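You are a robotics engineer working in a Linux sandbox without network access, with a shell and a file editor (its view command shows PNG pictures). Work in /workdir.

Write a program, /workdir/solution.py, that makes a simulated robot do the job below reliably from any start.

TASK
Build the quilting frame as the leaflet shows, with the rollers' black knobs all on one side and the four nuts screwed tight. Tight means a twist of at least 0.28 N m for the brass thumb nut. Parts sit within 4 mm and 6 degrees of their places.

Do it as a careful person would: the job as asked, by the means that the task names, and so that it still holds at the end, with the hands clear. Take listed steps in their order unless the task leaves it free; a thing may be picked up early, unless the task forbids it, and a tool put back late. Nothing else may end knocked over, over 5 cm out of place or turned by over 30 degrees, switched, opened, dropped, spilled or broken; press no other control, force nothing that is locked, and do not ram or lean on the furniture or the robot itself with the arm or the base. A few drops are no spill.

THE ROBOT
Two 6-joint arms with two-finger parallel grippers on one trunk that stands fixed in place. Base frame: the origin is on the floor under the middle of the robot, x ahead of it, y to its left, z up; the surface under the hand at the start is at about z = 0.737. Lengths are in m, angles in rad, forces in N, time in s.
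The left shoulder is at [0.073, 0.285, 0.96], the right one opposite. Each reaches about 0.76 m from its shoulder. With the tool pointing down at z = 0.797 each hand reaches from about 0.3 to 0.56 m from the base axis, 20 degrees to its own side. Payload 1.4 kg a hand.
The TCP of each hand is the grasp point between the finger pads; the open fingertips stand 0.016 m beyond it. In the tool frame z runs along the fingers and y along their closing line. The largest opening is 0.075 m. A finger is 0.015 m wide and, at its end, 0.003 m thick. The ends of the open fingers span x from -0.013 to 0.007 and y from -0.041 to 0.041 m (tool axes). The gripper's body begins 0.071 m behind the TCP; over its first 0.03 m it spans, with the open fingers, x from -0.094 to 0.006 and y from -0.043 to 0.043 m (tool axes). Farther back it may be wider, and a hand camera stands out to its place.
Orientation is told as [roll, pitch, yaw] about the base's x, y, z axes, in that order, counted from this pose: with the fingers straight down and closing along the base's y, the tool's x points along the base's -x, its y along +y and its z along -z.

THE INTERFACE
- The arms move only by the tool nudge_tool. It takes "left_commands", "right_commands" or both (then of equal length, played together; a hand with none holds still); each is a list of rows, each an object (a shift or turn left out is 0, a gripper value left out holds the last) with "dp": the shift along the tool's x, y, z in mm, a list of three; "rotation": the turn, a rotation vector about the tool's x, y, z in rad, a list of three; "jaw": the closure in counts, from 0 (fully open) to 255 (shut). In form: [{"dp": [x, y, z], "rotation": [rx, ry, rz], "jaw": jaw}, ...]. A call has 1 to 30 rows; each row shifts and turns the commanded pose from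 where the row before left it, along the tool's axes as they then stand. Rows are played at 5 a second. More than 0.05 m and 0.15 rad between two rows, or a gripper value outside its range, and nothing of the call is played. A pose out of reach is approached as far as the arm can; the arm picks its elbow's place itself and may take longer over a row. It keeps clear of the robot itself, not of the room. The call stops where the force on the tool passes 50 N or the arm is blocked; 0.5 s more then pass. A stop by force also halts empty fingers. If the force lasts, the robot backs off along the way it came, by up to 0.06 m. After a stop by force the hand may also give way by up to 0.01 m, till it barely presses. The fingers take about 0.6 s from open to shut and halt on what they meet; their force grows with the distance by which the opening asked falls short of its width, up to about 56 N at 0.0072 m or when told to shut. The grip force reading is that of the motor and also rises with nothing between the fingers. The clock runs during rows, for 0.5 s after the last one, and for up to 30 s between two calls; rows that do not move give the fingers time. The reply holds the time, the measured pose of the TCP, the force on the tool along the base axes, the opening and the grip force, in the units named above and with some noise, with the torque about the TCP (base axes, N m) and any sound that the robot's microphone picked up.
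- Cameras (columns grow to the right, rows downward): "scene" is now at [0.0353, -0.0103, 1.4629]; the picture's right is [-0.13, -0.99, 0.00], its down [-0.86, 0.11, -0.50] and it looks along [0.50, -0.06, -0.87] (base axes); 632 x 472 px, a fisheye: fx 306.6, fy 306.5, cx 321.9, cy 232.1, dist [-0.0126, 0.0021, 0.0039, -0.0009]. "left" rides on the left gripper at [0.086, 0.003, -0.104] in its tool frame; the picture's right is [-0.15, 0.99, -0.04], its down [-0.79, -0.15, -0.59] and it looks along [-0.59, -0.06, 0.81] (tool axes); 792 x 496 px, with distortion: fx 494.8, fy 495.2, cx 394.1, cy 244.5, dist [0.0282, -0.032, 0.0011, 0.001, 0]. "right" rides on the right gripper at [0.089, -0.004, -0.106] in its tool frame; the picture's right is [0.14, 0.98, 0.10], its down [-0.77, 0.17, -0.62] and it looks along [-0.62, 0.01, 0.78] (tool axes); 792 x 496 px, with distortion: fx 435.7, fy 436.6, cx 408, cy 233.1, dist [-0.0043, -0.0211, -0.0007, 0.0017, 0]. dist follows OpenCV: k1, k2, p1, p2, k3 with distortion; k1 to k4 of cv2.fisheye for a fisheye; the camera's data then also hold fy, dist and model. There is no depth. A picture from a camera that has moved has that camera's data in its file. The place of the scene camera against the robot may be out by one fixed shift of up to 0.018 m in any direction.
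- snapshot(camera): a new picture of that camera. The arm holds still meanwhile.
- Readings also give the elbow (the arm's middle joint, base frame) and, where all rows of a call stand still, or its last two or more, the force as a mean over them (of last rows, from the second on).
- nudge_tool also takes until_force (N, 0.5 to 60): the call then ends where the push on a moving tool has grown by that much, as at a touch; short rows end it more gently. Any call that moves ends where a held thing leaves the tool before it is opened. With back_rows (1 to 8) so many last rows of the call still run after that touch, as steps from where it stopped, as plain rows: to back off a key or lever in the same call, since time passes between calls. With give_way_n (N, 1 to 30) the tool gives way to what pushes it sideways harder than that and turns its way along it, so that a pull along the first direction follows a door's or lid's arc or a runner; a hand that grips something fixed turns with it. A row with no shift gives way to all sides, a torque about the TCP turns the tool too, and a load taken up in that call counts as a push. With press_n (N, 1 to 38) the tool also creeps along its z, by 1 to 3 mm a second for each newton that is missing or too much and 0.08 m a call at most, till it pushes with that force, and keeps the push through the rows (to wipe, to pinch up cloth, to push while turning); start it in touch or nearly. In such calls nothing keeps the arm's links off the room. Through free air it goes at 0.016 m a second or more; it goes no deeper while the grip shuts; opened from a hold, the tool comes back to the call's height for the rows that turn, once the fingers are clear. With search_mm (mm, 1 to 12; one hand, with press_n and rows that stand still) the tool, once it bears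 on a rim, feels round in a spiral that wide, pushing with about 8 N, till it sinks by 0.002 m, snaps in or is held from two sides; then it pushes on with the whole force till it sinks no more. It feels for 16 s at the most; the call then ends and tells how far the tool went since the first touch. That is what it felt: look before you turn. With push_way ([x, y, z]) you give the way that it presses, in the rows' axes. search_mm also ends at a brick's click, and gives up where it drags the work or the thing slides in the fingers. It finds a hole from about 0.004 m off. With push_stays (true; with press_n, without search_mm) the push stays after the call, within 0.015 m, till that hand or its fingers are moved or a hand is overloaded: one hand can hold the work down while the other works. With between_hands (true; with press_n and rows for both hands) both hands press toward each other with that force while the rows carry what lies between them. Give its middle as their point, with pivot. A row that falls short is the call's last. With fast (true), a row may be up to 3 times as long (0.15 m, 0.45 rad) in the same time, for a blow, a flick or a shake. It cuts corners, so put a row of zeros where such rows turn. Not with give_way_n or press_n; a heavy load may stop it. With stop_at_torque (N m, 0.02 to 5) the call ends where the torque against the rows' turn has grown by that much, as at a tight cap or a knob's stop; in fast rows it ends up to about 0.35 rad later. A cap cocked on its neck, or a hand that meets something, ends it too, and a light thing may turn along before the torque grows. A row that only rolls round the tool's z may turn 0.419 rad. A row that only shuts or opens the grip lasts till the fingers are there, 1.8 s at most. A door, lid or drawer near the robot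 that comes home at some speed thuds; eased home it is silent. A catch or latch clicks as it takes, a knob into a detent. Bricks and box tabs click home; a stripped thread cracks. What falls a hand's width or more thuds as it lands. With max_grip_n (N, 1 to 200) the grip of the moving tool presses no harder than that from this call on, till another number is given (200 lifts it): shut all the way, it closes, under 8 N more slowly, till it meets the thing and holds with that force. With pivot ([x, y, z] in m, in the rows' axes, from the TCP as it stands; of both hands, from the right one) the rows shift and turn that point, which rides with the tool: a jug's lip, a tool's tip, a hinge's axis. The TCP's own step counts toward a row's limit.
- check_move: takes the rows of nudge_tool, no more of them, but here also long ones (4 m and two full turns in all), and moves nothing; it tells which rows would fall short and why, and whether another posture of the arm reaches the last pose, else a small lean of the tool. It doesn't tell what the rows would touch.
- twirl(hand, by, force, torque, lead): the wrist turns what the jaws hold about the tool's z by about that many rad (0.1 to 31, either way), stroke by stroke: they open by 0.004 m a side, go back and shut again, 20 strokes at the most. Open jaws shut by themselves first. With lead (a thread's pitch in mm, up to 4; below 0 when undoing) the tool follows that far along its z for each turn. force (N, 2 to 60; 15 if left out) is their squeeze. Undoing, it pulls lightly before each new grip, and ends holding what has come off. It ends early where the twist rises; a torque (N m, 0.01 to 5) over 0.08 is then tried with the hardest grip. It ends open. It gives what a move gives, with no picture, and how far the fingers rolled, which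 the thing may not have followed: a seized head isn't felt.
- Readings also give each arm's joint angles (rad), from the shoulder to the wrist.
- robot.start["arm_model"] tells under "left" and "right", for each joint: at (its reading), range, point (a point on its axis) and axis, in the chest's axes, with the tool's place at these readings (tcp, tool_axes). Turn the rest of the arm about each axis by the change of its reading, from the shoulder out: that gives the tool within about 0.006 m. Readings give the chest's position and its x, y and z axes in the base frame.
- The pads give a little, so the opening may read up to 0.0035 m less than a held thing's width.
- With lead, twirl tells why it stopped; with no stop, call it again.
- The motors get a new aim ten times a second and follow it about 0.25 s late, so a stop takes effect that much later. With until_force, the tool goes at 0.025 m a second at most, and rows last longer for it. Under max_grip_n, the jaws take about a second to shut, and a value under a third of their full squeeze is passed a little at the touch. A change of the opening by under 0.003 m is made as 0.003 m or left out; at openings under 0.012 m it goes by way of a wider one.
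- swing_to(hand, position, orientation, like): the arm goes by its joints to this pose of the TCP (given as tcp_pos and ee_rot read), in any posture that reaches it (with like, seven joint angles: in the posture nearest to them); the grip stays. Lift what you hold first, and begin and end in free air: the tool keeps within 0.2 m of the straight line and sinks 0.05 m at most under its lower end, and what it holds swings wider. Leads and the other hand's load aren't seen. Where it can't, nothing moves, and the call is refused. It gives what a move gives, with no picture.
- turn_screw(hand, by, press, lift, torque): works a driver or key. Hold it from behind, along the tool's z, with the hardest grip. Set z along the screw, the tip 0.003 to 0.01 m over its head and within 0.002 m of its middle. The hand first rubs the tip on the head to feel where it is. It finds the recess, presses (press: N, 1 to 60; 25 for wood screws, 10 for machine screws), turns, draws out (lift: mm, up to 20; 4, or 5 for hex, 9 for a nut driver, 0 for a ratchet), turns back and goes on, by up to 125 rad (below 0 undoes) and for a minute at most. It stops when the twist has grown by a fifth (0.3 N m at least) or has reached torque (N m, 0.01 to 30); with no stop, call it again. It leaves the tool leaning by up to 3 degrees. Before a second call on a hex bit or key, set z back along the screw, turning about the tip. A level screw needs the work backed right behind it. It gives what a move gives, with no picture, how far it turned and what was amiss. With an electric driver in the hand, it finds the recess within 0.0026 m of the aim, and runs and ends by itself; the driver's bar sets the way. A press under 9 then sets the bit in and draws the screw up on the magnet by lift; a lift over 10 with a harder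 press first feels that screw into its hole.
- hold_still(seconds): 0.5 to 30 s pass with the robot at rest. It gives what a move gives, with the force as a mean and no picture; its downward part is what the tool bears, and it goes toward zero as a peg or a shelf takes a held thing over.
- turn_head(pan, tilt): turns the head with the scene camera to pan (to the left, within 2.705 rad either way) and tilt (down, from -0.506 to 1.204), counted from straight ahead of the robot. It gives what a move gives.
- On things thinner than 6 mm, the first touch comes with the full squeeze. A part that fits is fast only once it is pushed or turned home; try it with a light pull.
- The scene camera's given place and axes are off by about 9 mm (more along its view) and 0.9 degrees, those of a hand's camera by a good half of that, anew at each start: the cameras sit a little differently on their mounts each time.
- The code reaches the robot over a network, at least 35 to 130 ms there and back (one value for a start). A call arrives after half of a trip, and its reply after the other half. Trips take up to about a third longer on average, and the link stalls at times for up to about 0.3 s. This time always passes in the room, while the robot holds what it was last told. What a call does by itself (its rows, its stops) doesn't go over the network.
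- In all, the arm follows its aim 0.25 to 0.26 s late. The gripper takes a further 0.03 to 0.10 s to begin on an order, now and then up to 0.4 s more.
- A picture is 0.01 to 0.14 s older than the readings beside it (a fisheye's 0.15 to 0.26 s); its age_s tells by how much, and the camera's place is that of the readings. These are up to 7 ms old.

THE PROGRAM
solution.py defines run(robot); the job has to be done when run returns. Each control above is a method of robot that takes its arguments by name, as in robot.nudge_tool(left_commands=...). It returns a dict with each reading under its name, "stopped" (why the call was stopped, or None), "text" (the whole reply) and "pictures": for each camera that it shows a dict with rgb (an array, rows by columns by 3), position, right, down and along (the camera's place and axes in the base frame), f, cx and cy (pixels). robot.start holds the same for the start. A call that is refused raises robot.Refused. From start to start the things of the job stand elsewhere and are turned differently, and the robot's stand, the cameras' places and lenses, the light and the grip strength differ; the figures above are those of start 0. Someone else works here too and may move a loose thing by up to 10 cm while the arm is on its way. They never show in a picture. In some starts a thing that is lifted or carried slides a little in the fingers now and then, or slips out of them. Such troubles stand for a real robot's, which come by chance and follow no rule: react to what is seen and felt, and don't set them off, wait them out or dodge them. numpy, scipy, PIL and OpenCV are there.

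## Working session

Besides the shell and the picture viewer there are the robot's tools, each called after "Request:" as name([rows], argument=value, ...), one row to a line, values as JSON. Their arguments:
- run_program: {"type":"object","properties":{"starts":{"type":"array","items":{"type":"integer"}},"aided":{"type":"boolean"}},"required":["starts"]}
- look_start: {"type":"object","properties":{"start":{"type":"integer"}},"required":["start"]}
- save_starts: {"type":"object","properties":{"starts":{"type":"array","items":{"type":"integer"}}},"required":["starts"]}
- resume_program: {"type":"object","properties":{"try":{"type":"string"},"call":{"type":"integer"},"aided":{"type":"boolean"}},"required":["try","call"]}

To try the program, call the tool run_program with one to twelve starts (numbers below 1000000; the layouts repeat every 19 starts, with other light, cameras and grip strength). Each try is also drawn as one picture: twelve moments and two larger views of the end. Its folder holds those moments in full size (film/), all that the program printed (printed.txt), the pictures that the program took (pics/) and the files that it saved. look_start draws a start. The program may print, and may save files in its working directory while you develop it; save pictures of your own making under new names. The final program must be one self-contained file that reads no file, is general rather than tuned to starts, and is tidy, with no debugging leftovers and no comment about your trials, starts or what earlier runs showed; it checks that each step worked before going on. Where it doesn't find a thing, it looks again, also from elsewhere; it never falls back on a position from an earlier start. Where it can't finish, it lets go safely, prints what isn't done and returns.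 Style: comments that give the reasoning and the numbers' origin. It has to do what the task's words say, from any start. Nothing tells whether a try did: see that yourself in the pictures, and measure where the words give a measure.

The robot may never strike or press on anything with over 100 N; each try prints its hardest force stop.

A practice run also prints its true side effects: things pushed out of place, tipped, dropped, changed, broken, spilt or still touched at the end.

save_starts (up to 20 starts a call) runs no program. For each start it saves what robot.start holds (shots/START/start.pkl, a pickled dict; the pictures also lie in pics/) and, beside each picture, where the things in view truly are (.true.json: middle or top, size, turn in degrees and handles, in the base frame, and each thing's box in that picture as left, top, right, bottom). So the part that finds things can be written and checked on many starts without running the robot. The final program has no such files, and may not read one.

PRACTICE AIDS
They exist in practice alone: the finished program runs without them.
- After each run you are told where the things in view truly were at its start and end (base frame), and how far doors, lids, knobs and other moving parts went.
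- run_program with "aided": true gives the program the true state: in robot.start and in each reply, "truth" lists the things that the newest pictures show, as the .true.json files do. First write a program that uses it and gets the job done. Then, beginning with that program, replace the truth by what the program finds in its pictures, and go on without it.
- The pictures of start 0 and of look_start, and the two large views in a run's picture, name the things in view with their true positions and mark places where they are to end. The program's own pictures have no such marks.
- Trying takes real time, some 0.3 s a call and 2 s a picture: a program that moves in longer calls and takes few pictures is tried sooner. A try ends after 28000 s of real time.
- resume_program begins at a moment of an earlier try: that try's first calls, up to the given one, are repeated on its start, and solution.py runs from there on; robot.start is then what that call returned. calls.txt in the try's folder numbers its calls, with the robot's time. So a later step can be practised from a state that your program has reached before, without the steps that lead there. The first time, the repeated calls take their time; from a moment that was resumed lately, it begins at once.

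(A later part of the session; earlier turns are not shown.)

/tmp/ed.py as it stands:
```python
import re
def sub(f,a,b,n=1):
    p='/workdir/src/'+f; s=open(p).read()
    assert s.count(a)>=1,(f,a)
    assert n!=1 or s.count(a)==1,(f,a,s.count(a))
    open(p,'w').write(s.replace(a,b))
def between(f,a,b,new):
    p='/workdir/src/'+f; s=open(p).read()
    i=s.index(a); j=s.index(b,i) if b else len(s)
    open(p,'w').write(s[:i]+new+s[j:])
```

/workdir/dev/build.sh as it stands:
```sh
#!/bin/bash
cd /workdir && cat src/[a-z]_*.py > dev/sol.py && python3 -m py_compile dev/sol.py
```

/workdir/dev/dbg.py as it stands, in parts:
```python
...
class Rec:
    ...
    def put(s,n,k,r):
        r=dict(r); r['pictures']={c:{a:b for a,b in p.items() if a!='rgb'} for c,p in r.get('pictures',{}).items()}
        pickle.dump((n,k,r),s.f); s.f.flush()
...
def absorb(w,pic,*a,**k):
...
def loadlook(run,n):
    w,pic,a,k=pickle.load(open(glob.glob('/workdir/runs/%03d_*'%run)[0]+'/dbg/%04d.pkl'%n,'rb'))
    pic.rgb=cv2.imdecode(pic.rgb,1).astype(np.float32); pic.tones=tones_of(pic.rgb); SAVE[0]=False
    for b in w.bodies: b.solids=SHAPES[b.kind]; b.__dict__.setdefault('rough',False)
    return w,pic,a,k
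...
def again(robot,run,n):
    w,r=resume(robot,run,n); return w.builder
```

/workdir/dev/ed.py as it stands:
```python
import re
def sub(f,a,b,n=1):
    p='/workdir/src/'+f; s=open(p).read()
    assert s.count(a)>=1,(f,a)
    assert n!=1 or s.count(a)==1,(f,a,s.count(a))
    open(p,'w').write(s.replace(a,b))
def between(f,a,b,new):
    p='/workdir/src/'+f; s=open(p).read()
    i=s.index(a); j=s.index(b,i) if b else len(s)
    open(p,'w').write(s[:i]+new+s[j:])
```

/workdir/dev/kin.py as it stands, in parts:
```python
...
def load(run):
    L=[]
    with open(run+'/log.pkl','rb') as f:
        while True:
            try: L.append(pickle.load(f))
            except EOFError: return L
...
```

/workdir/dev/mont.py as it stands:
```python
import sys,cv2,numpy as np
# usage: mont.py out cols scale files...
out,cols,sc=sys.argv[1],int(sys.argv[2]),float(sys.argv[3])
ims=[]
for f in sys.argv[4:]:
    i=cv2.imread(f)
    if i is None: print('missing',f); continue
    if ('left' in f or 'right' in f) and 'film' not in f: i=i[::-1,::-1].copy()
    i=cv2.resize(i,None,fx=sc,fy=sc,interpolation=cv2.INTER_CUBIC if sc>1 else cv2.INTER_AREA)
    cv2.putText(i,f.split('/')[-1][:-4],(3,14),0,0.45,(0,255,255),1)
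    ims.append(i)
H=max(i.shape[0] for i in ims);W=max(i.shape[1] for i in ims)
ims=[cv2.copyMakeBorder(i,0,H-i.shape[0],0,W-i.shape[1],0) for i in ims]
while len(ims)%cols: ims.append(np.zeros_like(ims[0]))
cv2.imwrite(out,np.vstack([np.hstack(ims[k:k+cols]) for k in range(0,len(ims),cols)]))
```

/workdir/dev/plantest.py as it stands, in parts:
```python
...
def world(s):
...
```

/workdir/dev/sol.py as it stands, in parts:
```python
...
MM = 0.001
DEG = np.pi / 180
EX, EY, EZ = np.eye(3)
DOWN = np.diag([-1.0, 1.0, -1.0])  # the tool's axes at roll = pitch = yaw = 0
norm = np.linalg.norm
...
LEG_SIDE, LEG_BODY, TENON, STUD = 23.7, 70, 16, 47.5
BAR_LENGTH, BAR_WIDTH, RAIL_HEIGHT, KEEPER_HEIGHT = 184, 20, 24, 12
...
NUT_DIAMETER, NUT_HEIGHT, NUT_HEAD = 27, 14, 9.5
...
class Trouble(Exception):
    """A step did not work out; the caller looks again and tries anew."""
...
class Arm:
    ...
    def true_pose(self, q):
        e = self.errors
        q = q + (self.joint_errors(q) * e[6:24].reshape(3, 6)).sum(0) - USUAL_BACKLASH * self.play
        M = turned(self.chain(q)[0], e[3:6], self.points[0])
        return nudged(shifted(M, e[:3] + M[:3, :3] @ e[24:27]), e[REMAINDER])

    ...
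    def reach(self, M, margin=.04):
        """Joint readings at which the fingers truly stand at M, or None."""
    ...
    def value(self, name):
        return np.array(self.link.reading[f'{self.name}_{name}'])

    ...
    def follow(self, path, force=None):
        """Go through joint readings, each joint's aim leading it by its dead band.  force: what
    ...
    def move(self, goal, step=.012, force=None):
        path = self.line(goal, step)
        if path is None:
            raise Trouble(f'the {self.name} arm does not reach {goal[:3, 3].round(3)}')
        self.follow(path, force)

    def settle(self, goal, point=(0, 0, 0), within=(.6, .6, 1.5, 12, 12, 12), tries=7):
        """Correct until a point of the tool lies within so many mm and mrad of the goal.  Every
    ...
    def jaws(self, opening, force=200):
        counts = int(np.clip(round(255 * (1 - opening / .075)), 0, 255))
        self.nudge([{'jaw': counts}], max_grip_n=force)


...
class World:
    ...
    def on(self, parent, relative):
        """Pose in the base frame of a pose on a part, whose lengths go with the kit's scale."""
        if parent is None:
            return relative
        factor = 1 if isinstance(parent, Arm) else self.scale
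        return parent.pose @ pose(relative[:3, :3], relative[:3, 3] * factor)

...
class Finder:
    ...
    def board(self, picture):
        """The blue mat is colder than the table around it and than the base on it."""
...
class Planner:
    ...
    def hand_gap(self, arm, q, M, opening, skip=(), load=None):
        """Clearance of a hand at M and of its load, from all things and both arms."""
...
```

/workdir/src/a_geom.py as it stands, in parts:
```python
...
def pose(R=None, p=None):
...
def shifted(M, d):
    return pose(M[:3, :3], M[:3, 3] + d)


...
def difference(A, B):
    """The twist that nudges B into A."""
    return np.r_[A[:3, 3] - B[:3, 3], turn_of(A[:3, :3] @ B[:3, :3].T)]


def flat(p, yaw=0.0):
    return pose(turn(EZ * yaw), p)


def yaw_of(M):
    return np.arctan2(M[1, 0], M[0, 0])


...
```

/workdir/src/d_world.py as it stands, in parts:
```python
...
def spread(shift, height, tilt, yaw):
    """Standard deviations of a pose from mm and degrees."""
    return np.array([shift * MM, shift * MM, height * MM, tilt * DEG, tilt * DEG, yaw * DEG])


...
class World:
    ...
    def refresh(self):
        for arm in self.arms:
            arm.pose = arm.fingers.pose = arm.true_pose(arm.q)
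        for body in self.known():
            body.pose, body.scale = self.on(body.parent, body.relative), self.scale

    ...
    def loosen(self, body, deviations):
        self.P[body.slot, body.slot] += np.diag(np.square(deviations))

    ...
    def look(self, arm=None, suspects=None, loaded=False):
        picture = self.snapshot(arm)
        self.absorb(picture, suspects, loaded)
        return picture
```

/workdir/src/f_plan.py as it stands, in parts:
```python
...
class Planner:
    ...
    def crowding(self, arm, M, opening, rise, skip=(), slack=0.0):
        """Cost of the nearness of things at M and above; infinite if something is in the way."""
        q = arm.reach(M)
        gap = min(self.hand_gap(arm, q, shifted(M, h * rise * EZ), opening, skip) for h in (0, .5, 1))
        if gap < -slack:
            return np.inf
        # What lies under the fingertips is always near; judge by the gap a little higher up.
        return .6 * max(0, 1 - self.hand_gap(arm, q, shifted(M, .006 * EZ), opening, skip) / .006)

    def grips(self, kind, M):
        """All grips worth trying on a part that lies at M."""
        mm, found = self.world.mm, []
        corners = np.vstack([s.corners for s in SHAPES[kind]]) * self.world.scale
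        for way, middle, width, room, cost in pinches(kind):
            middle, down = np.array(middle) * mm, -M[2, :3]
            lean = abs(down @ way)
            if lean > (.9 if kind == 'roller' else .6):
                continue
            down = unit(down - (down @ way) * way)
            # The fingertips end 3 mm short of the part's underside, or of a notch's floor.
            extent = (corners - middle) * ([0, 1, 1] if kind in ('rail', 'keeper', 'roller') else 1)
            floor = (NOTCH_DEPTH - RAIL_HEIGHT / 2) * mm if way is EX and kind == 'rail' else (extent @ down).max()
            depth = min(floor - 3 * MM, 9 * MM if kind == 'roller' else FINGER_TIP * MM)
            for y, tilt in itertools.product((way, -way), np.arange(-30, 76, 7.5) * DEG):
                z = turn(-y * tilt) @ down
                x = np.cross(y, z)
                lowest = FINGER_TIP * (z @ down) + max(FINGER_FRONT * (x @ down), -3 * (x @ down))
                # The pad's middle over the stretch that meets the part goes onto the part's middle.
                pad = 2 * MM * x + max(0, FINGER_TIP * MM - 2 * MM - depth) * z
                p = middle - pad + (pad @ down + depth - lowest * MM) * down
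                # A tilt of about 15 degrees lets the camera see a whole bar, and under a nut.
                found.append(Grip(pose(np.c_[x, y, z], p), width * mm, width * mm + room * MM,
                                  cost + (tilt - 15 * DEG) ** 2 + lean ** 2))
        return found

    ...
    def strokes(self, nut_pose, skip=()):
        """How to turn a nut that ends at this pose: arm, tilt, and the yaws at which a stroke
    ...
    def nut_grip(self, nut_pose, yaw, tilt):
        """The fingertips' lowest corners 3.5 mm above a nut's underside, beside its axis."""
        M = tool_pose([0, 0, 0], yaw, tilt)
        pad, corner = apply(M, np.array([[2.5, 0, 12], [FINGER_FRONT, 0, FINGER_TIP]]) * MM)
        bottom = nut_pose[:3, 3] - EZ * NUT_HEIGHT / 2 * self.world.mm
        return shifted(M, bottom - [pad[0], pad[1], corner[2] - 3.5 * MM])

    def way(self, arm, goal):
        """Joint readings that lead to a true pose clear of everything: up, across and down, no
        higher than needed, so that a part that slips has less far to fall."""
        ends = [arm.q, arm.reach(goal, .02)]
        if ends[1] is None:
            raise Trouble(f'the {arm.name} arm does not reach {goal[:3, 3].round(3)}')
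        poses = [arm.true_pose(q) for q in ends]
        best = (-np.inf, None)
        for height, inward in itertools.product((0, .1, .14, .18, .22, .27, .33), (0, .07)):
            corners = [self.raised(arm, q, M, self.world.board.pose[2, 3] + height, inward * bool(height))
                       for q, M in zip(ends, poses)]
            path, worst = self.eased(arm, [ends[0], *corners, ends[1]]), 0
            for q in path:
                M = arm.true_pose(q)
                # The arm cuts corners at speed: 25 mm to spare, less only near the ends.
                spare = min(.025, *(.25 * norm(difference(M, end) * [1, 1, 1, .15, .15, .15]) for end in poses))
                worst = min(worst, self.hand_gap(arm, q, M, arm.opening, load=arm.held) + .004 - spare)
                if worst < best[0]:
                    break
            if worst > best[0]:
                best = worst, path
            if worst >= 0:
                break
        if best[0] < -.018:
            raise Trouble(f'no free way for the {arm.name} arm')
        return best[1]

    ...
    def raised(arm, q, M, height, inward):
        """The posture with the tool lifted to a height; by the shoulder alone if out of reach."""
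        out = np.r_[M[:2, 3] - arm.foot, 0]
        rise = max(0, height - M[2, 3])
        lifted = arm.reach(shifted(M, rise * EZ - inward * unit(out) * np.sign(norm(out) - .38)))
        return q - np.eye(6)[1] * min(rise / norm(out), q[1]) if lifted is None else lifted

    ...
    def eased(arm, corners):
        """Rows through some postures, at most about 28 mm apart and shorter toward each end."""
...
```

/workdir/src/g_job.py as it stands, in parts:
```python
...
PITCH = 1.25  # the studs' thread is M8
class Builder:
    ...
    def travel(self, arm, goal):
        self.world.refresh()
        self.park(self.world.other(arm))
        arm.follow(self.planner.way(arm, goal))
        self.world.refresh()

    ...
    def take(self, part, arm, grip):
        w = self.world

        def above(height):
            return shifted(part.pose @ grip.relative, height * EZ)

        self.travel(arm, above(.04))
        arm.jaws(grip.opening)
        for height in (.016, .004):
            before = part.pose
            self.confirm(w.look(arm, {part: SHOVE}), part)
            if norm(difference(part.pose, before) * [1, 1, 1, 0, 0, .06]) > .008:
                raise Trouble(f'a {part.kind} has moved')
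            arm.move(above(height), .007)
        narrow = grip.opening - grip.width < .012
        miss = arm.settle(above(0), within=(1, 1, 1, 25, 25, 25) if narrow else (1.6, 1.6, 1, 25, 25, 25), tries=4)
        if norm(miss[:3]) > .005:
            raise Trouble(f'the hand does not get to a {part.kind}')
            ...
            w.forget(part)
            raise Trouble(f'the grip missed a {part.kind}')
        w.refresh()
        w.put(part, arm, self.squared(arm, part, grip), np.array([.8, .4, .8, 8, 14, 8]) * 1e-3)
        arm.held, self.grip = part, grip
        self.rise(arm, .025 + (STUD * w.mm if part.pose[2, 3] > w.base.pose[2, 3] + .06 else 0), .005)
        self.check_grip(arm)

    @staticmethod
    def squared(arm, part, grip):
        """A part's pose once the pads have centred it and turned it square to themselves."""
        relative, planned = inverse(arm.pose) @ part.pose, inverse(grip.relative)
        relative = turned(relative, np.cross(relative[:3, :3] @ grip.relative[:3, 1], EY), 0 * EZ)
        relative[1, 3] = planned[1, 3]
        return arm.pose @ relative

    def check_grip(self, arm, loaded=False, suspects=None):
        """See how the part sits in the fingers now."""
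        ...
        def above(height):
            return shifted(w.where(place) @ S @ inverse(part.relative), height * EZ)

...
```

```bash
cd /workdir && cut -c1-220 runs/015_start3/printed.txt | head -110
```

```text
  look #239 left cam 0.6mm 0.07deg s=0.9576 f=0.85 (0.9s)  bas1:0.87/28[ 1.3 -0.2 -0. ][-0.  -0.   0.1] rai7:0.74/51[ 0.  -1.3 -1.7][ 0.4 -0.9  0. ]
  look #243 right cam 0.3mm 0.44deg s=0.9577 f=0.84 (1.2s)  bas1:0.86/110[-1.3  0.2 -0. ][-0.   0.  -0.1] leg2:0.53/6 leg5:0.80/76[ 0.   0.1 -0. ][ 0. -0. -1.] rol8:0.51/19 nut16:0.22/41
TAKE rail 5 right True 22.500000000138336 0.019153562441870924
  look #247 right cam 0.5mm 0.27deg s=0.9575 f=0.87 (0.1s)  leg5:0.56/40
  look #249 right cam 0.3mm 0.06deg s=0.9573 f=0.79 (0.9s)  leg5:0.57/23
  look #255 right cam 0.6mm 0.08deg s=0.9573 f=0.86 (1.0s)  leg5:0.58/27 rai6:0.59/134 ERR[-0.2  0.2  0.4] tilt 1/0.8
  look #257 right cam 0.5mm 0.06deg s=0.9572 f=0.88 (0.9s)  rai6:0.58/123 ERR[-0.4 -0.2 -1.1] tilt 1/0.2
  look #259 right cam 1.1mm 0.04deg s=0.9573 f=0.88 (0.9s)  rai6:0.58/121 ERR[-0.6  0.2 -0.6] tilt 1/0.2
  look #261 right cam 0.1mm 0.03deg s=0.9573 f=0.87 (0.9s)  rai6:0.59/121 ERR[-0.4  0.2 -0.7] tilt 1/0.2
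      lower 37.7 38.2
      lower 27.2 27.7
      lower 16.7 16.1
      lower 5.1 6.2
      lower -3.0 -0.9
  look #267 right cam 2.2mm 0.18deg s=0.9572 f=0.87 (1.0s)  leg5:0.36/24 rai6:0.69/75 ERR[-0.1  0.6  0.2] tilt 0/0.1
      seen 0.7
  look #271 right cam 0.5mm 0.04deg s=0.9572 f=0.86 (2.1s)  leg4:0.47/26
      sits [ 0.4  0.2 -0.3 -3.  -2.1 -0. ] 0.7267157103201871
TAKE roller 6 left True 15.000000000213843 0.02306853130133589
  look #276 left cam 1.2mm 0.27deg s=0.9572 f=0.82 (0.1s) 
  look #278 left cam 0.2mm 0.04deg s=0.9573 f=0.81 (0.1s) 
  look #284 left cam 0.3mm 0.07deg s=0.9573 f=0.76 (0.1s)  rol8:0.80/53 ERR[-0.6  0.3 -0.3] tilt 11/0.5
  look #287 left cam 1.0mm 0.38deg s=0.9576 f=0.70 (0.2s)  rol8:0.79/50 ERR[ 0.3  0.8 -0.6] tilt 3/14.3
  look #289 left cam 0.4mm 0.07deg s=0.9576 f=0.69 (0.2s)  rol8:0.82/50 ERR[ 0.5  0.4 -0.9] tilt 3/14.4
  look #294 left cam 1.2mm 0.13deg s=0.9575 f=0.68 (0.2s)  rol8:0.82/50 ERR[ 0.8  0.9 -0.6] tilt 4/15.2
  look #297 left cam 0.9mm 0.14deg s=0.9576 f=0.69 (0.2s)  rol8:0.82/50 ERR[ 0.6  1.1 -0.2] tilt 4/14.7
      lower 9.8 7.9
      lower -3.0 -0.4
  look #303 left cam 1.1mm 0.15deg s=0.9576 f=0.68 (0.2s)  rol8:0.85/39 ERR[ 0.1  1.4 -0.4] tilt 4/14.8
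      seen -1.0
  look #307 left cam 1.0mm 0.15deg s=0.9576 f=0.84 (0.2s) 
      sits [ 0.4 -0.1 -0.6 -2.2  0.1 -0. ] 0.8112830979603932
TAKE roller 7 left True 15.000000000213843 0.02307861315153131
  look #312 left cam 1.0mm 0.11deg s=0.9576 f=0.83 (0.1s) 
  look #314 left cam 0.3mm 0.07deg s=0.9576 f=0.80 (0.1s) 
  look #323 left cam 0.3mm 0.10deg s=0.9576 f=0.75 (0.1s)  rol9:0.81/54 ERR[-0.9  0.1  0.3] tilt 11/0.3
  look #326 left cam 1.0mm 0.30deg s=0.9576 f=0.70 (0.2s)  rol9:0.80/50 ERR[0.8 1.4 0.1] tilt 3/14.5
  look #328 left cam 0.5mm 0.06deg s=0.9575 f=0.71 (0.2s)  rol9:0.81/50 ERR[ 0.6  0.7 -0.4] tilt 3/14.4
  look #332 left cam 0.7mm 0.04deg s=0.9575 f=0.71 (0.2s)  rol9:0.82/49 ERR[ 0.3  0.8 -0. ] tilt 3/14.9
  look #334 left cam 0.2mm 0.07deg s=0.9575 f=0.71 (0.2s)  rol9:0.82/51 ERR[0.7 0.5 0.1] tilt 3/15.0
      lower 9.9 9.1
      lower -1.9 -0.4
      lower -3.0 -0.9
  look #338 left cam 0.3mm 0.07deg s=0.9575 f=0.72 (0.2s)  bas1:0.64/13 rol9:0.83/38 ERR[0.  1.3 0. ] tilt 4/15.1
      seen -0.5
  look #342 left cam 0.5mm 0.19deg s=0.9575 f=0.86 (0.2s) 
      sits [ 0.2 -0.2 -0.4 -3.1  0.1 -0. ] 0.82753212616089
TAKE roller 8 left True 15.000000000213843 0.023075335025640582
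  look #347 left cam 0.5mm 0.04deg s=0.9575 f=0.82 (0.1s) 
  look #349 left cam 0.4mm 0.07deg s=0.9575 f=0.87 (0.1s) 
  look #355 left cam 0.8mm 0.07deg s=0.9575 f=0.75 (0.3s)  rol10:0.82/51 ERR[-1.3 -0.3 -0. ] tilt 11/0.4
  look #358 left cam 0.8mm 0.19deg s=0.9575 f=0.76 (0.2s)  leg4:0.63/31 rol10:0.81/47 ERR[0.3 1.4 0.4] tilt 11/0.0
  look #360 left cam 0.2mm 0.02deg s=0.9575 f=0.78 (0.2s)  leg4:0.62/33 rol10:0.81/49 ERR[0.5 0.9 0.1] tilt 11/0.1
      lower 10.0 11.7
      lower 0.7 0.2
      lower -3.0 0.0
  look #364 left cam 0.6mm 0.15deg s=0.9575 f=0.76 (0.2s)  leg4:0.53/28 rol10:0.80/42 ERR[ 0.  -0.   0.1] tilt 11/0.3
      seen -0.1
  look #368 left cam 0.6mm 0.20deg s=0.9575 f=0.84 (0.2s)  leg4:0.63/31
      sits [-0.3 -0.1  0.1  0.8 -0.  -0. ] 0.7932986562126795
  look #373 right cam 1.1mm 0.18deg s=0.9574 f=0.80 (0.3s) 
  look #375 right cam 0.4mm 0.07deg s=0.9575 f=0.81 (0.2s)  leg5:0.62/22 rol8:0.63/9 rol9:0.64/19
TAKE keeper 9 left True 37.50000000007468 0.0191498454223096
  look #380 left cam 0.9mm 0.70deg s=0.9572 f=0.87 (0.6s)  leg5:0.64/8 rol9:0.61/16 rol10:0.40/24
  look #382 left cam 1.3mm 0.18deg s=0.9572 f=0.86 (0.6s)  rol8:0.35/6 rol9:0.43/8 rol10:0.34/9
  look #388 left cam 0.4mm 0.11deg s=0.9571 f=0.74 (0.6s)  rol10:0.33/12 kee11:0.78/64 ERR[ 0.5 -0.2 -0.3] tilt 0/0.1
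  look #391 left cam 1.2mm 0.27deg s=0.9573 f=0.77 (0.3s)  rai7:0.55/8 kee11:0.78/60 ERR[ 0.7 -0.1 -0.6] tilt 1/0.7
  look #393 left cam 0.3mm 0.09deg s=0.9574 f=0.76 (0.6s)  kee11:0.80/59 ERR[ 0.6 -0.2 -0.9] tilt 0/0.3
  look #396 left cam 0.3mm 0.06deg s=0.9574 f=0.74 (0.6s)  kee11:0.80/59 ERR[ 0.5 -0.4 -0.4] tilt 0/0.1
      lower 13.5 11.9
      lower 0.9 -0.1
      lower -3.0 -0.4
  look #400 left cam 0.9mm 0.20deg s=0.9573 f=0.77 (1.1s)  leg3:0.59/20 kee11:0.71/34 ERR[ 0.3 -0.6 -0.4] tilt 0/0.4
      seen -0.1
  look #404 left cam 0.5mm 0.11deg s=0.9573 f=0.86 (0.2s) 
      sits [-0.1 -0.7  0.1  0.8  1.6  0. ] 0.7998862662965478
TAKE keeper 10 right True 15.000000000213843 0.01914602272761804
  look #408 right cam 0.8mm 0.06deg s=0.9572 f=0.82 (0.6s)  leg5:0.58/8 kee12:0.00/78
Trying again, as a keeper is not where it was expected.
  look #410 scene cam 0.8mm 0.05deg s=0.9572 f=0.00 (1.5s)  leg2:0.64/9 leg3:0.61/24 leg4:0.35/12
  look #413 right cam 1.2mm 0.13deg s=0.9572 f=0.83 (0.2s)  kee12:0.48/47[-1.3 -1.1 -0.2][-0.  -0.  -0.4]
TAKE keeper 10 right True 15.000000000213843 0.01914350632022332
  look #417 right cam 0.5mm 0.11deg s=0.9571 f=0.81 (0.1s) 
  look #419 right cam 0.3mm 0.04deg s=0.9571 f=0.79 (0.1s) 
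  look #425 right cam 0.4mm 0.08deg s=0.9571 f=0.81 (0.1s)  leg4:0.62/12 kee12:0.77/84 ERR[ 0.  -0.4 -0.3] tilt 1/0.7
  look #427 right cam 1.0mm 0.16deg s=0.9571 f=0.81 (0.7s)  kee12:0.74/75 ERR[ 0.2  0.2 -0.4] tilt 1/0.4
  look #429 right cam 0.4mm 0.05deg s=0.9571 f=0.82 (0.7s)  kee12:0.75/75 ERR[-0.5 -0.6  0.4] tilt 0/0.5
  look #434 right cam 0.3mm 0.05deg s=0.9571 f=0.81 (0.7s)  kee12:0.75/75 ERR[-0.6 -0.7  0.2] tilt 0/0.5
  look #439 right cam 0.5mm 0.09deg s=0.9571 f=0.79 (0.7s)  kee12:0.75/76 ERR[-0.5 -0.5  0.1] tilt 0/0.1
      lower 14.1 12.3
      lower 1.3 1.5
      lower -3.0 1.3
  look #444 right cam 0.8mm 0.20deg s=0.9571 f=0.82 (1.2s)  leg4:0.51/18 kee12:0.82/38 ERR[-0.5  0.1  0. ] tilt 1/0.3
      seen 1.3
      wiggled -0.5
  look #449 right cam 0.6mm 0.18deg s=0.9571 f=0.88 (0.2s)  leg4:0.60/17
      sits [ 0.  -0.6  0.5  0.7 -1.7  0. ] 0.7877020098081179
  look #454 left cam 1.3mm 0.07deg s=0.9571 f=0.77 (0.2s) 
  look #458 right cam 1.5mm 0.18deg s=0.9571 f=0.84 (0.3s) 
  look #461 left cam 0.7mm 0.14deg s=0.9571 f=0.81 (0.1s) 
  look #463 left cam 1.2mm 0.08deg s=0.9571 f=0.79 (0.2s) 
TAKE nut 11 left True 30.000000000099238 0.02584046581440657
  look #468 left cam 0.7mm 0.48deg s=0.9570 f=0.85 (0.2s) 
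  look #470 left cam 0.5mm 0.07deg s=0.9571 f=0.86 (0.8s)  leg3:0.62/10
  look #477 left cam 0.2mm 0.17deg s=0.9571 f=0.83 (0.9s)  bas1:0.61/40 nut13:0.82/44 ERR[-0.2  0.4 -0.8] tilt 1/0.6
  look #479 left cam 1.0mm 0.56deg s=0.9572 f=0.77 (1.9s)  leg2:0.56/19 rai7:0.31/17 nut13:0.76/50 ERR[-0.6  0.2  0.1] tilt 0/1.0
  look #481 left cam 1.4mm 0.19deg s=0.9572 f=0.79 (0.5s)  rai7:0.54/20 nut13:0.80/48 ERR[-0.   0.3  0.5] tilt 0/0.5
  look #485 left cam 0.4mm 0.06deg s=0.9573 f=0.81 (0.5s)  rai7:0.49/19 nut13:0.79/49 ERR[ 0.   0.  -0.4] tilt 0/0.7
      lower -2.2 2.0
  look #487 left cam 1.1mm 0.18deg s=0.9573 f=0.79 (0.1s)  rai7:0.59/23 nut13:0.84/50 ERR[-0.2  1.3  0.5] tilt 0/0.9
```

View /workdir/runs/015_start3/film.png

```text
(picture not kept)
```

```bash
cd /workdir && d=runs/015_start3/dbg && python3 dev/mont.py pics/a.png 2 0.8 $d/0375.jpg $d/0408.jpg $d/0413.jpg $d/0257.jpg $d/0485.jpg $d/0492.jpg; cat > dev/truthlog.py <<'EOF'
import pickle,sys,glob,numpy as np
f=open(glob.glob('/workdir/runs/%03d_*'%int(sys.argv[1]))[0]+'/log.pkl','rb'); L=[]
while True:
    try: L.append(pickle.load(f))
    except EOFError: break
last=None; n0=int(sys.argv[3]) if len(sys.argv)>3 else 0
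for i,(n,k,r) in enumerate(L):
    s=[(t['centre'],t['yaw'],t['tilt']) for t in r.get('truth') or [] if sys.argv[2] in t['name']]
    if s and s!=last: print(i+n0,n,s); last=s
EOF
python3 dev/truthlog.py 15 keeper 239
```

```text
239 start [([0.412, -0.18, 0.765], 170.0, 0), ([0.408, -0.247, 0.765], -167.0, 0)]
385 nudge_tool [([0.412, -0.181, 0.765], 170.0, 0), ([0.408, -0.247, 0.765], -167.0, 0)]
387 nudge_tool [([0.412, -0.18, 0.786], 170.0, 0), ([0.408, -0.247, 0.765], -167.0, 0)]
389 nudge_tool [([0.508, 0.178, 0.93], 177.0, 1), ([0.408, -0.247, 0.765], -167.0, 0)]
390 nudge_tool [([0.506, 0.18, 0.908], 177.0, 1), ([0.408, -0.247, 0.765], -167.0, 0)]
392 nudge_tool [([0.509, 0.18, 0.898], 177.0, 0), ([0.408, -0.247, 0.765], -167.0, 0)]
394 nudge_tool [([0.51, 0.18, 0.898], 177.0, 0), ([0.408, -0.247, 0.765], -167.0, 0)]
395 nudge_tool [([0.51, 0.181, 0.898], 177.0, 0), ([0.408, -0.247, 0.765], -167.0, 0)]
397 nudge_tool [([0.51, 0.181, 0.886], 177.0, 0), ([0.408, -0.247, 0.765], -167.0, 0)]
398 nudge_tool [([0.51, 0.181, 0.874], 177.0, 0), ([0.408, -0.247, 0.765], -167.0, 0)]
399 nudge_tool [([0.511, 0.181, 0.874], 177.0, 0), ([0.408, -0.247, 0.765], -167.0, 0)]
401 nudge_tool [([0.511, 0.18, 0.874], 177.0, 0), ([0.408, -0.247, 0.765], -167.0, 0)]
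402 nudge_tool [([0.511, 0.181, 0.874], 177.0, 0), ([0.408, -0.247, 0.765], -167.0, 0)]
406 nudge_tool [([0.511, 0.181, 0.874], 177.0, 0), ([0.477, -0.22, 0.765], -168.0, 0)]
422 nudge_tool [([0.511, 0.181, 0.874], 177.0, 0), ([0.477, -0.219, 0.765], -168.0, 0)]
424 nudge_tool [([0.511, 0.181, 0.874], 177.0, 0), ([0.475, -0.22, 0.787], -168.0, 1)]
426 nudge_tool [([0.511, 0.181, 0.874], 177.0, 0), ([0.5, -0.071, 0.915], 178.0, 1)]
428 nudge_tool [([0.511, 0.181, 0.874], 177.0, 0), ([0.5, -0.071, 0.897], 177.0, 0)]
430 nudge_tool [([0.511, 0.181, 0.874], 177.0, 0), ([0.502, -0.07, 0.897], 177.0, 0)]
431 nudge_tool [([0.511, 0.181, 0.874], 177.0, 0), ([0.5, -0.071, 0.897], 177.0, 0)]
435 nudge_tool [([0.511, 0.181, 0.874], 177.0, 0), ([0.503, -0.07, 0.902], 177.0, 1)]
436 nudge_tool [([0.511, 0.181, 0.874], 177.0, 0), ([0.499, -0.072, 0.896], 177.0, 1)]
437 nudge_tool [([0.511, 0.181, 0.874], 177.0, 0), ([0.499, -0.072, 0.896], 177.0, 0)]
438 nudge_tool [([0.511, 0.181, 0.874], 177.0, 0), ([0.502, -0.07, 0.9], 177.0, 0)]
440 nudge_tool [([0.511, 0.181, 0.874], 177.0, 0), ([0.5, -0.071, 0.898], 177.0, 0)]
441 nudge_tool [([0.511, 0.181, 0.874], 177.0, 0), ([0.501, -0.071, 0.885], 177.0, 0)]
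442 nudge_tool [([0.511, 0.181, 0.874], 177.0, 0), ([0.501, -0.072, 0.874], 177.0, 0)]
443 nudge_tool [([0.511, 0.181, 0.874], 177.0, 0), ([0.501, -0.072, 0.875], 177.0, 1)]
445 nudge_tool [([0.511, 0.181, 0.874], 177.0, 0), ([0.501, -0.072, 0.874], 177.0, 0)]
447 nudge_tool [([0.511, 0.181, 0.874], 177.0, 0), ([0.501, -0.071, 0.874], 177.0, 0)]
466 nudge_tool [([0.514, 0.18, 0.874], 178.0, 0), ([0.501, -0.072, 0.874], 177.0, 0)]
467 nudge_tool [([0.511, 0.181, 0.874], 178.0, 0), ([0.501, -0.071, 0.874], 177.0, 0)]
483 nudge_tool [([0.512, 0.181, 0.874], 178.0, 0), ([0.501, -0.071, 0.874], 177.0, 0)]
486 nudge_tool [([0.51, 0.181, 0.874], 177.0, 0), ([0.501, -0.071, 0.874], 177.0, 0)]
488 nudge_tool [([0.51, 0.181, 0.874], 178.0, 0), ([0.501, -0.071, 0.874], 177.0, 0)]
```

View /workdir/pics/a.png

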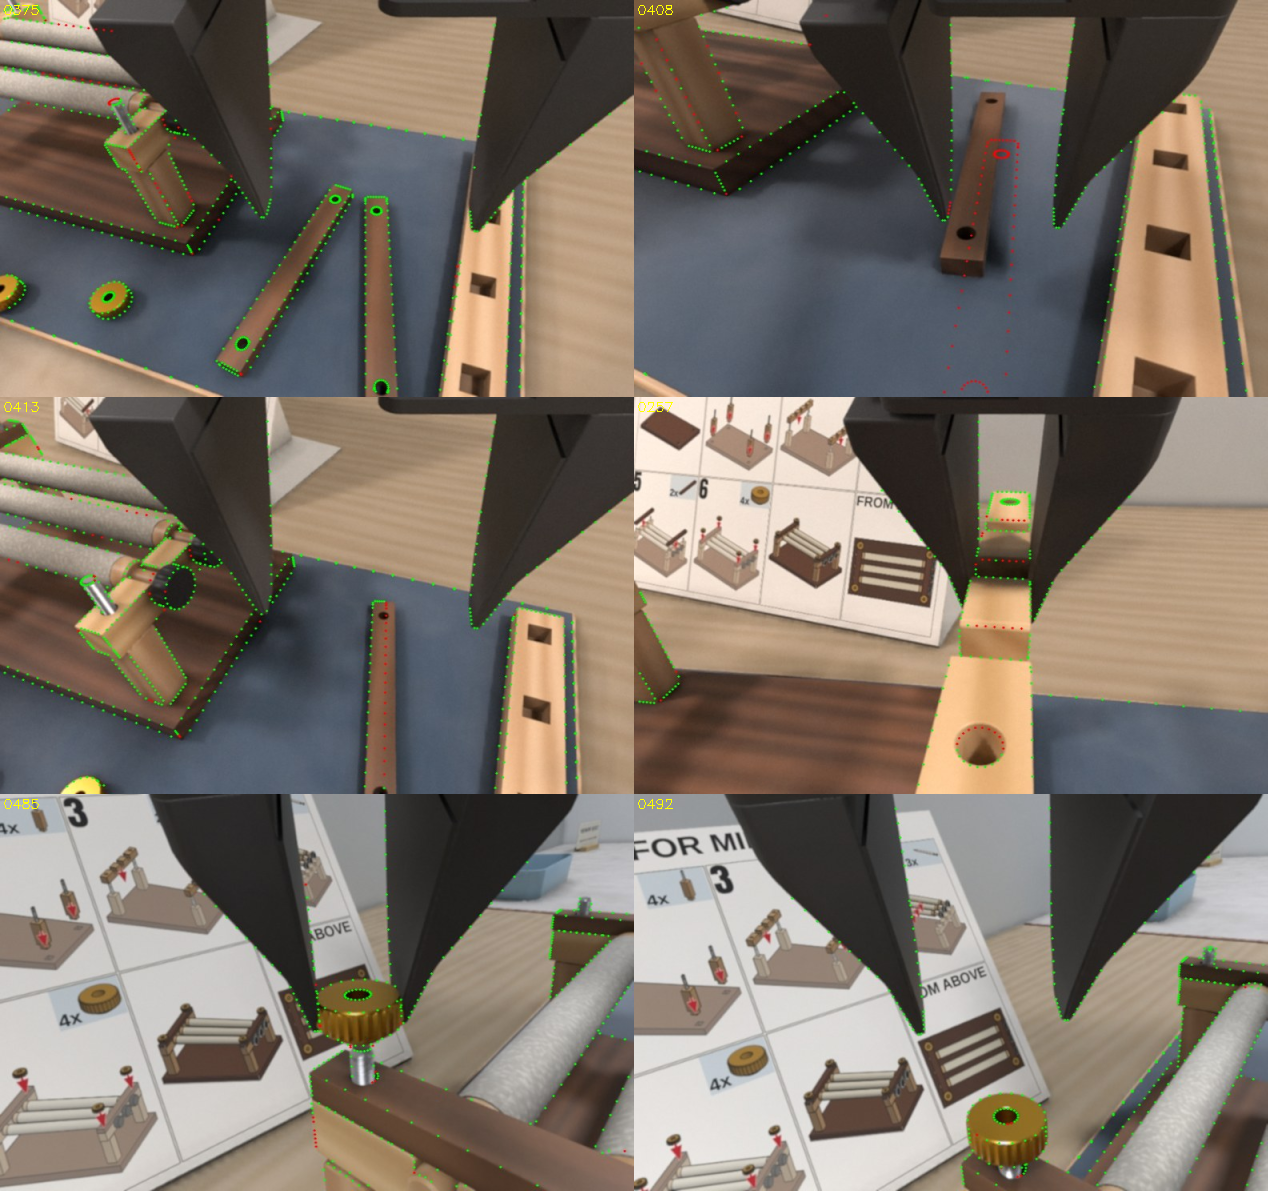

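```bash
cd /workdir/dev && cat > t1.py <<'EOF'
from dbg import *
for n in (468,470,477):
    w,pic,a,k=loadlook(15,n)
    w.absorb(pic,*a,**k)
    P=w.builder.planner; arm=pic.arm
    print(n,[ (o,round(P.hand_gap(arm,arm.q,arm.pose,o)*1000,1)) for o in (.075,.044,.026)], Rotation.from_matrix(arm.pose[:3,:3]@DOWN).as_euler('xyz',degrees=True), arm.pose[:3,3]*1000)
EOF
python3 t1.py; cd ..; d=runs/015_start3/dbg && python3 dev/mont.py pics/a.png 2 0.7 $d/0468.jpg $d/0470.jpg
```

```text
  look #0 left cam 0.7mm 0.47deg s=0.9570 f=0.85 (0.2s) 
468 [(0.075, np.float64(-7.4)), (0.044, np.float64(7.0)), (0.026, np.float64(11.3))] [ -0.5 -29.6 -88.8] [359.1 178.1 815.4]
  look #0 left cam 0.5mm 0.07deg s=0.9571 f=0.86 (0.8s)  bas1:0.63/37 leg3:0.63/10
470 [(0.075, np.float64(-8.5)), (0.044, np.float64(6.1)), (0.026, np.float64(1.6))] [ -0.5 -29.8 -89. ] [360.8 176.6 792. ]
  look #0 left cam 0.2mm 0.17deg s=0.9571 f=0.82 (0.9s)  bas1:0.61/40 nut13:0.82/44
477 [(0.075, np.float64(-8.8)), (0.044, np.float64(4.7)), (0.026, np.float64(7.9))] [  0.7 -30.8 -89.9] [362.6 176.1 806.3]
```

View /workdir/pics/a.png

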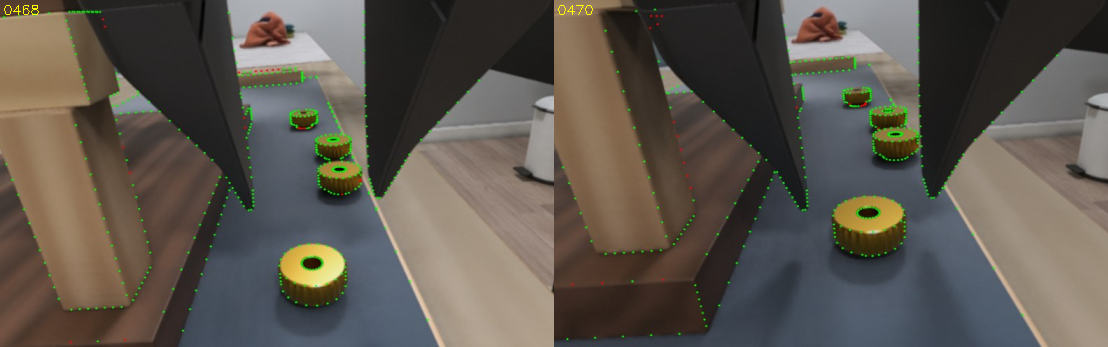

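```bash
cd /workdir/dev && cat > /tmp/e1.py <<'EOF'
import sys; sys.path.insert(0,'/workdir/dev')
from ed import *
sub('g_job.py',"""        self.travel(arm, above(.04))
        arm.jaws(grip.opening)
""","""        arm.jaws(grip.opening)
        self.travel(arm, above(.04))
""")
between('f_plan.py',"        q = arm.reach(M)\n        gap = min(","    def grips(",'''        q = arm.reach(M)
        gaps = [self.hand_gap(arm, q, shifted(M, h * EZ), opening, skip) for h in (0, .006, rise / 2, rise, .05)]
        if min(gaps) < -slack:
            return np.inf
        # What lies under the fingertips is always near, so judge by the gaps higher up.
        return .6 * max(0, 1 - gaps[1] / .006) + .6 * max(0, 1 - gaps[-1] / .02)

''')
between('f_plan.py',"        best = (-np.inf, None)\n        for height, inward","    @staticmethod\n    def raised",'''        least = min(0, *(self.hand_gap(arm, q, M, arm.opening, load=arm.held) for q, M in zip(ends, poses)))
        best = (-np.inf, None)
        for height, inward in itertools.product((0, .1, .14, .18, .22, .27, .33), (0, .07)):
            corners = [self.raised(arm, q, M, self.world.board.pose[2, 3] + height, inward * bool(height))
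                       for q, M in zip(ends, poses)]
            path, worst = self.eased(arm, [ends[0], *corners, ends[1]]), 0
            for q in path:
                M = arm.true_pose(q)
                gap = self.hand_gap(arm, q, M, arm.opening, load=arm.held)
                # The arm cuts corners at speed: 25 mm to spare, less only near the ends.
                spare = min(.025, *(.25 * norm(difference(M, end) * [1, 1, 1, .15, .15, .15]) for end in poses))
                worst = min(worst, gap + .004 - spare) if gap > least - .003 else -np.inf
                if worst <= best[0]:
                    break
            if worst > best[0]:
                best = worst, path
            if worst >= 0:
                break
        if best[1] is None:
            raise Trouble(f'no free way for the {arm.name} arm')
        return best[1]

''')
EOF
python3 /tmp/e1.py && ./build.sh && cat > ../solution.py <<'EOF'
import sys; sys.path.insert(0,'/workdir/dev')
from dbg import *
def run(robot):
    b=again(robot,15,492); w=b.world; R=w.link.robot; P=b.planner
    place=b.places[11]; nut=place.part=w.bodies[13]
    seat=lambda: w.on(w.base,flat([*place.supports[0].part.relative[:2,3],(LEG_BODY+RAIL_HEIGHT+KEEPER_HEIGHT+NUT_HEIGHT/2)*MM]))
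    gap=lambda: (nut.pose-seat())[2,3]
    w.put(nut,w.base,shifted(seat(),gap()*EZ),spread(.3,1,0,0))
    arm,tilt,y0,y1=P.strokes(seat(),(nut,))
    print(arm.name,tilt/DEG,y0/DEG,y1/DEG,gap())
    def T(tag):
        t=min([t for t in R.truth if 'nut' in t['name']],key=lambda t:norm(t['centre']-nut.pose[:3,3]))
        k=[t for t in R.truth if 'keeper' in t['name']][0]
        w.refresh(); F=arm.value('contact_force'); M=arm.value('moment')+np.cross(arm.pose[:3,3]-nut.pose[:3,3],F)
        yaw=yaw_of(pose(arm.pose[:3,:3]@DOWN))
        print('   ',tag,t['centre'],t['yaw'],t['tilt'],'keeper',k['centre'],k['yaw'],'gap %.1f'%(gap()*1000),'Mz %.2f'%M[2],F,'open %.1f'%(arm.opening*1000),'yaw %.1f'%(yaw/DEG),'miss',difference(arm.pose,P.nut_grip(nut.pose,yaw,tilt))*1000)
    def arc(a,c,step=.11):
        n=int(abs(c-a)/step)+1
        return [arm.reach(P.nut_grip(nut.pose,y,tilt),.01) for y in np.linspace(a,c,n+1)[1:]]
    arm.jaws(.042)
    b.travel(arm,shifted(P.nut_grip(nut.pose,y1,tilt),.02*EZ)); w.look(arm)
    arm.move(P.nut_grip(nut.pose,y1,tilt),.005); w.look(arm)
    for i in range(30):
        arm.follow(arc(y1,y0)); T('back'); w.look(arm)
        arm.settle(P.nut_grip(nut.pose,y0,tilt),(0,0,.012),(1.5,1.5,1.2,30,30,60),3)
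        T('set'); arm.jaws(0,12); T('shut')
        arm.follow(arc(y0,y1),-1*EZ); T('turned %d'%i)
        last=gap()<.0004
        nut.relative=shifted(nut.relative,-EZ*min(max(gap(),0),PITCH*MM*(y0-y1)/2/np.pi)); w.loosen(nut,spread(0,.2,0,0))
        arm.follow([arm.q]); arm.jaws(.042)
        if i<2: w.look(arm)
        if last: break
    arm.follow(arc(y1,y0)); T('back'); w.look(arm)
EOF
```

```text
(no output)
```

Request:
resume_program(try="015_start3", call=492, aided=true)

```text
start 3: the program ran to its end; ended at 1350 s after 182 calls; force stops 0; side effects: the hand isn't clear of frame nut1; picture: runs/016_start3/film.png
truly, at the start (base frame, m): frame leg middle [0.354, -0.316, 0.827], turned 87.0 degrees; frame leg middle [0.421, -0.319, 0.827], turned 87.0 degrees; frame leg middle [0.488, -0.322, 0.827], turned 87.0 degrees; frame leg middle [0.555, -0.325, 0.827], turned -91.0 degrees; notched rail middle [0.489, 0.268, 0.77], turned 178.0 degrees; notched rail middle [0.476, -0.129, 0.77], turned -6.0 degrees; quilt roller middle [0.489, 0.436, 0.776], turned -3.0 degrees; quilt roller middle [0.487, 0.379, 0.776], turned -3.0 degrees; quilt roller middle [0.484, 0.321, 0.776], turned -3.0 degrees; keeper bar middle [0.412, -0.18, 0.765], turned 170.0 degrees; keeper bar middle [0.408, -0.247, 0.765], turned -167.0 degrees; brass thumb nut middle [0.366, 0.174, 0.765], turned -20.0 degrees; brass thumb nut middle [0.339, 0.086, 0.765], turned -105.0 degrees; brass thumb nut middle [0.334, 0.03, 0.765], turned 4.0 degrees; brass thumb nut middle [0.349, -0.056, 0.765], turned -39.0 degrees; project board middle [0.472, 0.057, 0.765], turned -93.0 degrees
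truly, at the end (base frame, m): frame leg middle [0.584, 0.178, 0.827], turned 175.0 degrees; frame leg middle [0.44, 0.185, 0.827], turned -94.0 degrees; frame leg middle [0.428, -0.068, 0.827], turned -3.0 degrees; notched rail middle [0.512, 0.182, 0.856], turned 177.0 degrees; notched rail middle [0.499, -0.071, 0.856], turned -2.0 degrees; quilt roller middle [0.465, 0.052, 0.861], turned -93.0 degrees; quilt roller middle [0.505, 0.05, 0.861], turned -93.0 degrees; quilt roller middle [0.545, 0.048, 0.861], turned -93.0 degrees; keeper bar middle [0.511, 0.182, 0.874], turned 177.0 degrees; keeper bar middle [0.501, -0.071, 0.874], turned 177.0 degrees; brass thumb nut middle [0.584, 0.178, 0.886], turned -75.0 degrees; brass thumb nut middle [0.34, 0.086, 0.765], turned -105.0 degrees; brass thumb nut middle [0.334, 0.03, 0.765], turned 4.0 degrees; brass thumb nut middle [0.349, -0.056, 0.765], turned -39.0 degrees; frame base middle [0.506, 0.055, 0.768], turned -93.0 degrees; project board middle [0.472, 0.057, 0.765], turned -93.0 degrees
 -42.0 0 keeper [0.513, 0.181, 0.874] 177.0 gap 1.1 Mz -0.24 [-15.    9.9  -3.1] open 42.1 yaw 57.0 miss [ 1.2  1.   0.4 -4.9 -0.6 -2.6]
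  look #650 left cam 0.5mm 0.08deg s=0.9589 f=0.87 (0.5s)  rai7:0.47/17 rol8:0.22/14
    set [0.584, 0.178, 0.887] -42.0 0 keeper [0.513, 0.181, 0.874] 177.0 gap 1.0 Mz -0.12 [-11.3   6.9  -3.6] open 42.1 yaw 59.2 miss [  4.3  -1.8   7.  -15.7 -29.6 -28.1]
    shut [0.586, 0.177, 0.888] -42.0 1 keeper [0.513, 0.181, 0.874] 177.0 gap 1.0 Mz -0.01 [ 8.7 -3.7  4.4] open 24.8 yaw 58.8 miss [  2.2  -1.    6.3 -12.9 -20.1 -20. ]
    turned 18 [0.583, 0.177, 0.887] 178.0 1 keeper [0.512, 0.181, 0.874] 177.0 gap 1.0 Mz 0.26 [-17.7  -0.5   0.2] open 24.8 yaw -82.2 miss [-0.4 -1.1  5.8 -8.2  3.1 -3.5]
    back [0.584, 0.178, 0.887] 178.0 0 keeper [0.512, 0.181, 0.874] 177.0 gap 0.5 Mz -0.16 [-14.7   8.9  -3.5] open 41.8 yaw 57.1 miss [ 1.   1.3  0.7 -6.5  1.7 -1.8]
  look #659 left cam 0.1mm 0.04deg s=0.9589 f=0.87 (0.4s)  rai7:0.51/17 rol8:0.17/14
    set [0.584, 0.178, 0.887] 178.0 0 keeper [0.512, 0.181, 0.874] 177.0 gap 0.5 Mz -0.09 [ 5.  -2.3  2.9] open 41.8 yaw 59.0 miss [  3.6  -1.4   6.8 -22.7 -20.4 -24.3]
    shut [0.587, 0.176, 0.887] 178.0 2 keeper [0.514, 0.18, 0.874] 177.0 gap 0.5 Mz -0.13 [-8.5  4.1 -0.1] open 24.8 yaw 59.0 miss [  3.   -1.4   6.  -22.2 -18.1 -22.4]
    turned 19 [0.583, 0.177, 0.887] 39.0 1 keeper [0.512, 0.181, 0.874] 177.0 gap 0.5 Mz 0.22 [-17.6  -1.   -0.4] open 24.8 yaw -81.7 miss [-0.1 -1.2  3.4 -9.7  7.3 -7.3]
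    back [0.584, 0.178, 0.886] 39.0 0 keeper [0.512, 0.181, 0.874] 177.0 gap 0.0 Mz -0.21 [-11.8   8.1  -3.6] open 41.8 yaw 56.8 miss [ 1.6  1.   0.3 -2.4  0.8 -0.5]
  look #668 left cam 0.6mm 0.06deg s=0.9589 f=0.87 (0.5s)  rai7:0.40/19 rol8:0.17/15
    set [0.584, 0.178, 0.886] 39.0 0 keeper [0.512, 0.181, 0.874] 177.0 gap 0.1 Mz -0.22 [-11.8   8.1  -3.6] open 41.8 yaw 56.8 miss [ 1.   0.5  0.3 -2.7  1.7  0. ]
    shut [0.584, 0.178, 0.886] 39.0 0 keeper [0.511, 0.181, 0.874] 177.0 gap 0.1 Mz -0.03 [ 5.5 -1.7  3.2] open 24.8 yaw 57.4 miss [ 0.4  0.7  0.7 -0.7 -1.3 -1.2]
    turned 20 [0.584, 0.179, 0.886] -75.0 0 keeper [0.511, 0.182, 0.874] 177.0 gap 0.1 Mz 0.19 [-17.6  -2.    0.7] open 25.2 yaw -83.5 miss [ 0.4 -4.9 -1.  -2.5 -4.   3.1]
    back [0.584, 0.178, 0.886] -75.0 0 keeper [0.511, 0.182, 0.874] 177.0 gap 0.0 Mz -0.17 [-14.7  10.   -4.4] open 42.1 yaw 57.1 miss [ 0.6  1.6  1.2 -8.9 -2.5 -5.7]
  look #674 left cam 0.5mm 0.18deg s=0.9589 f=0.87 (0.5s)  rai7:0.47/20 rol8:0.11/14
```

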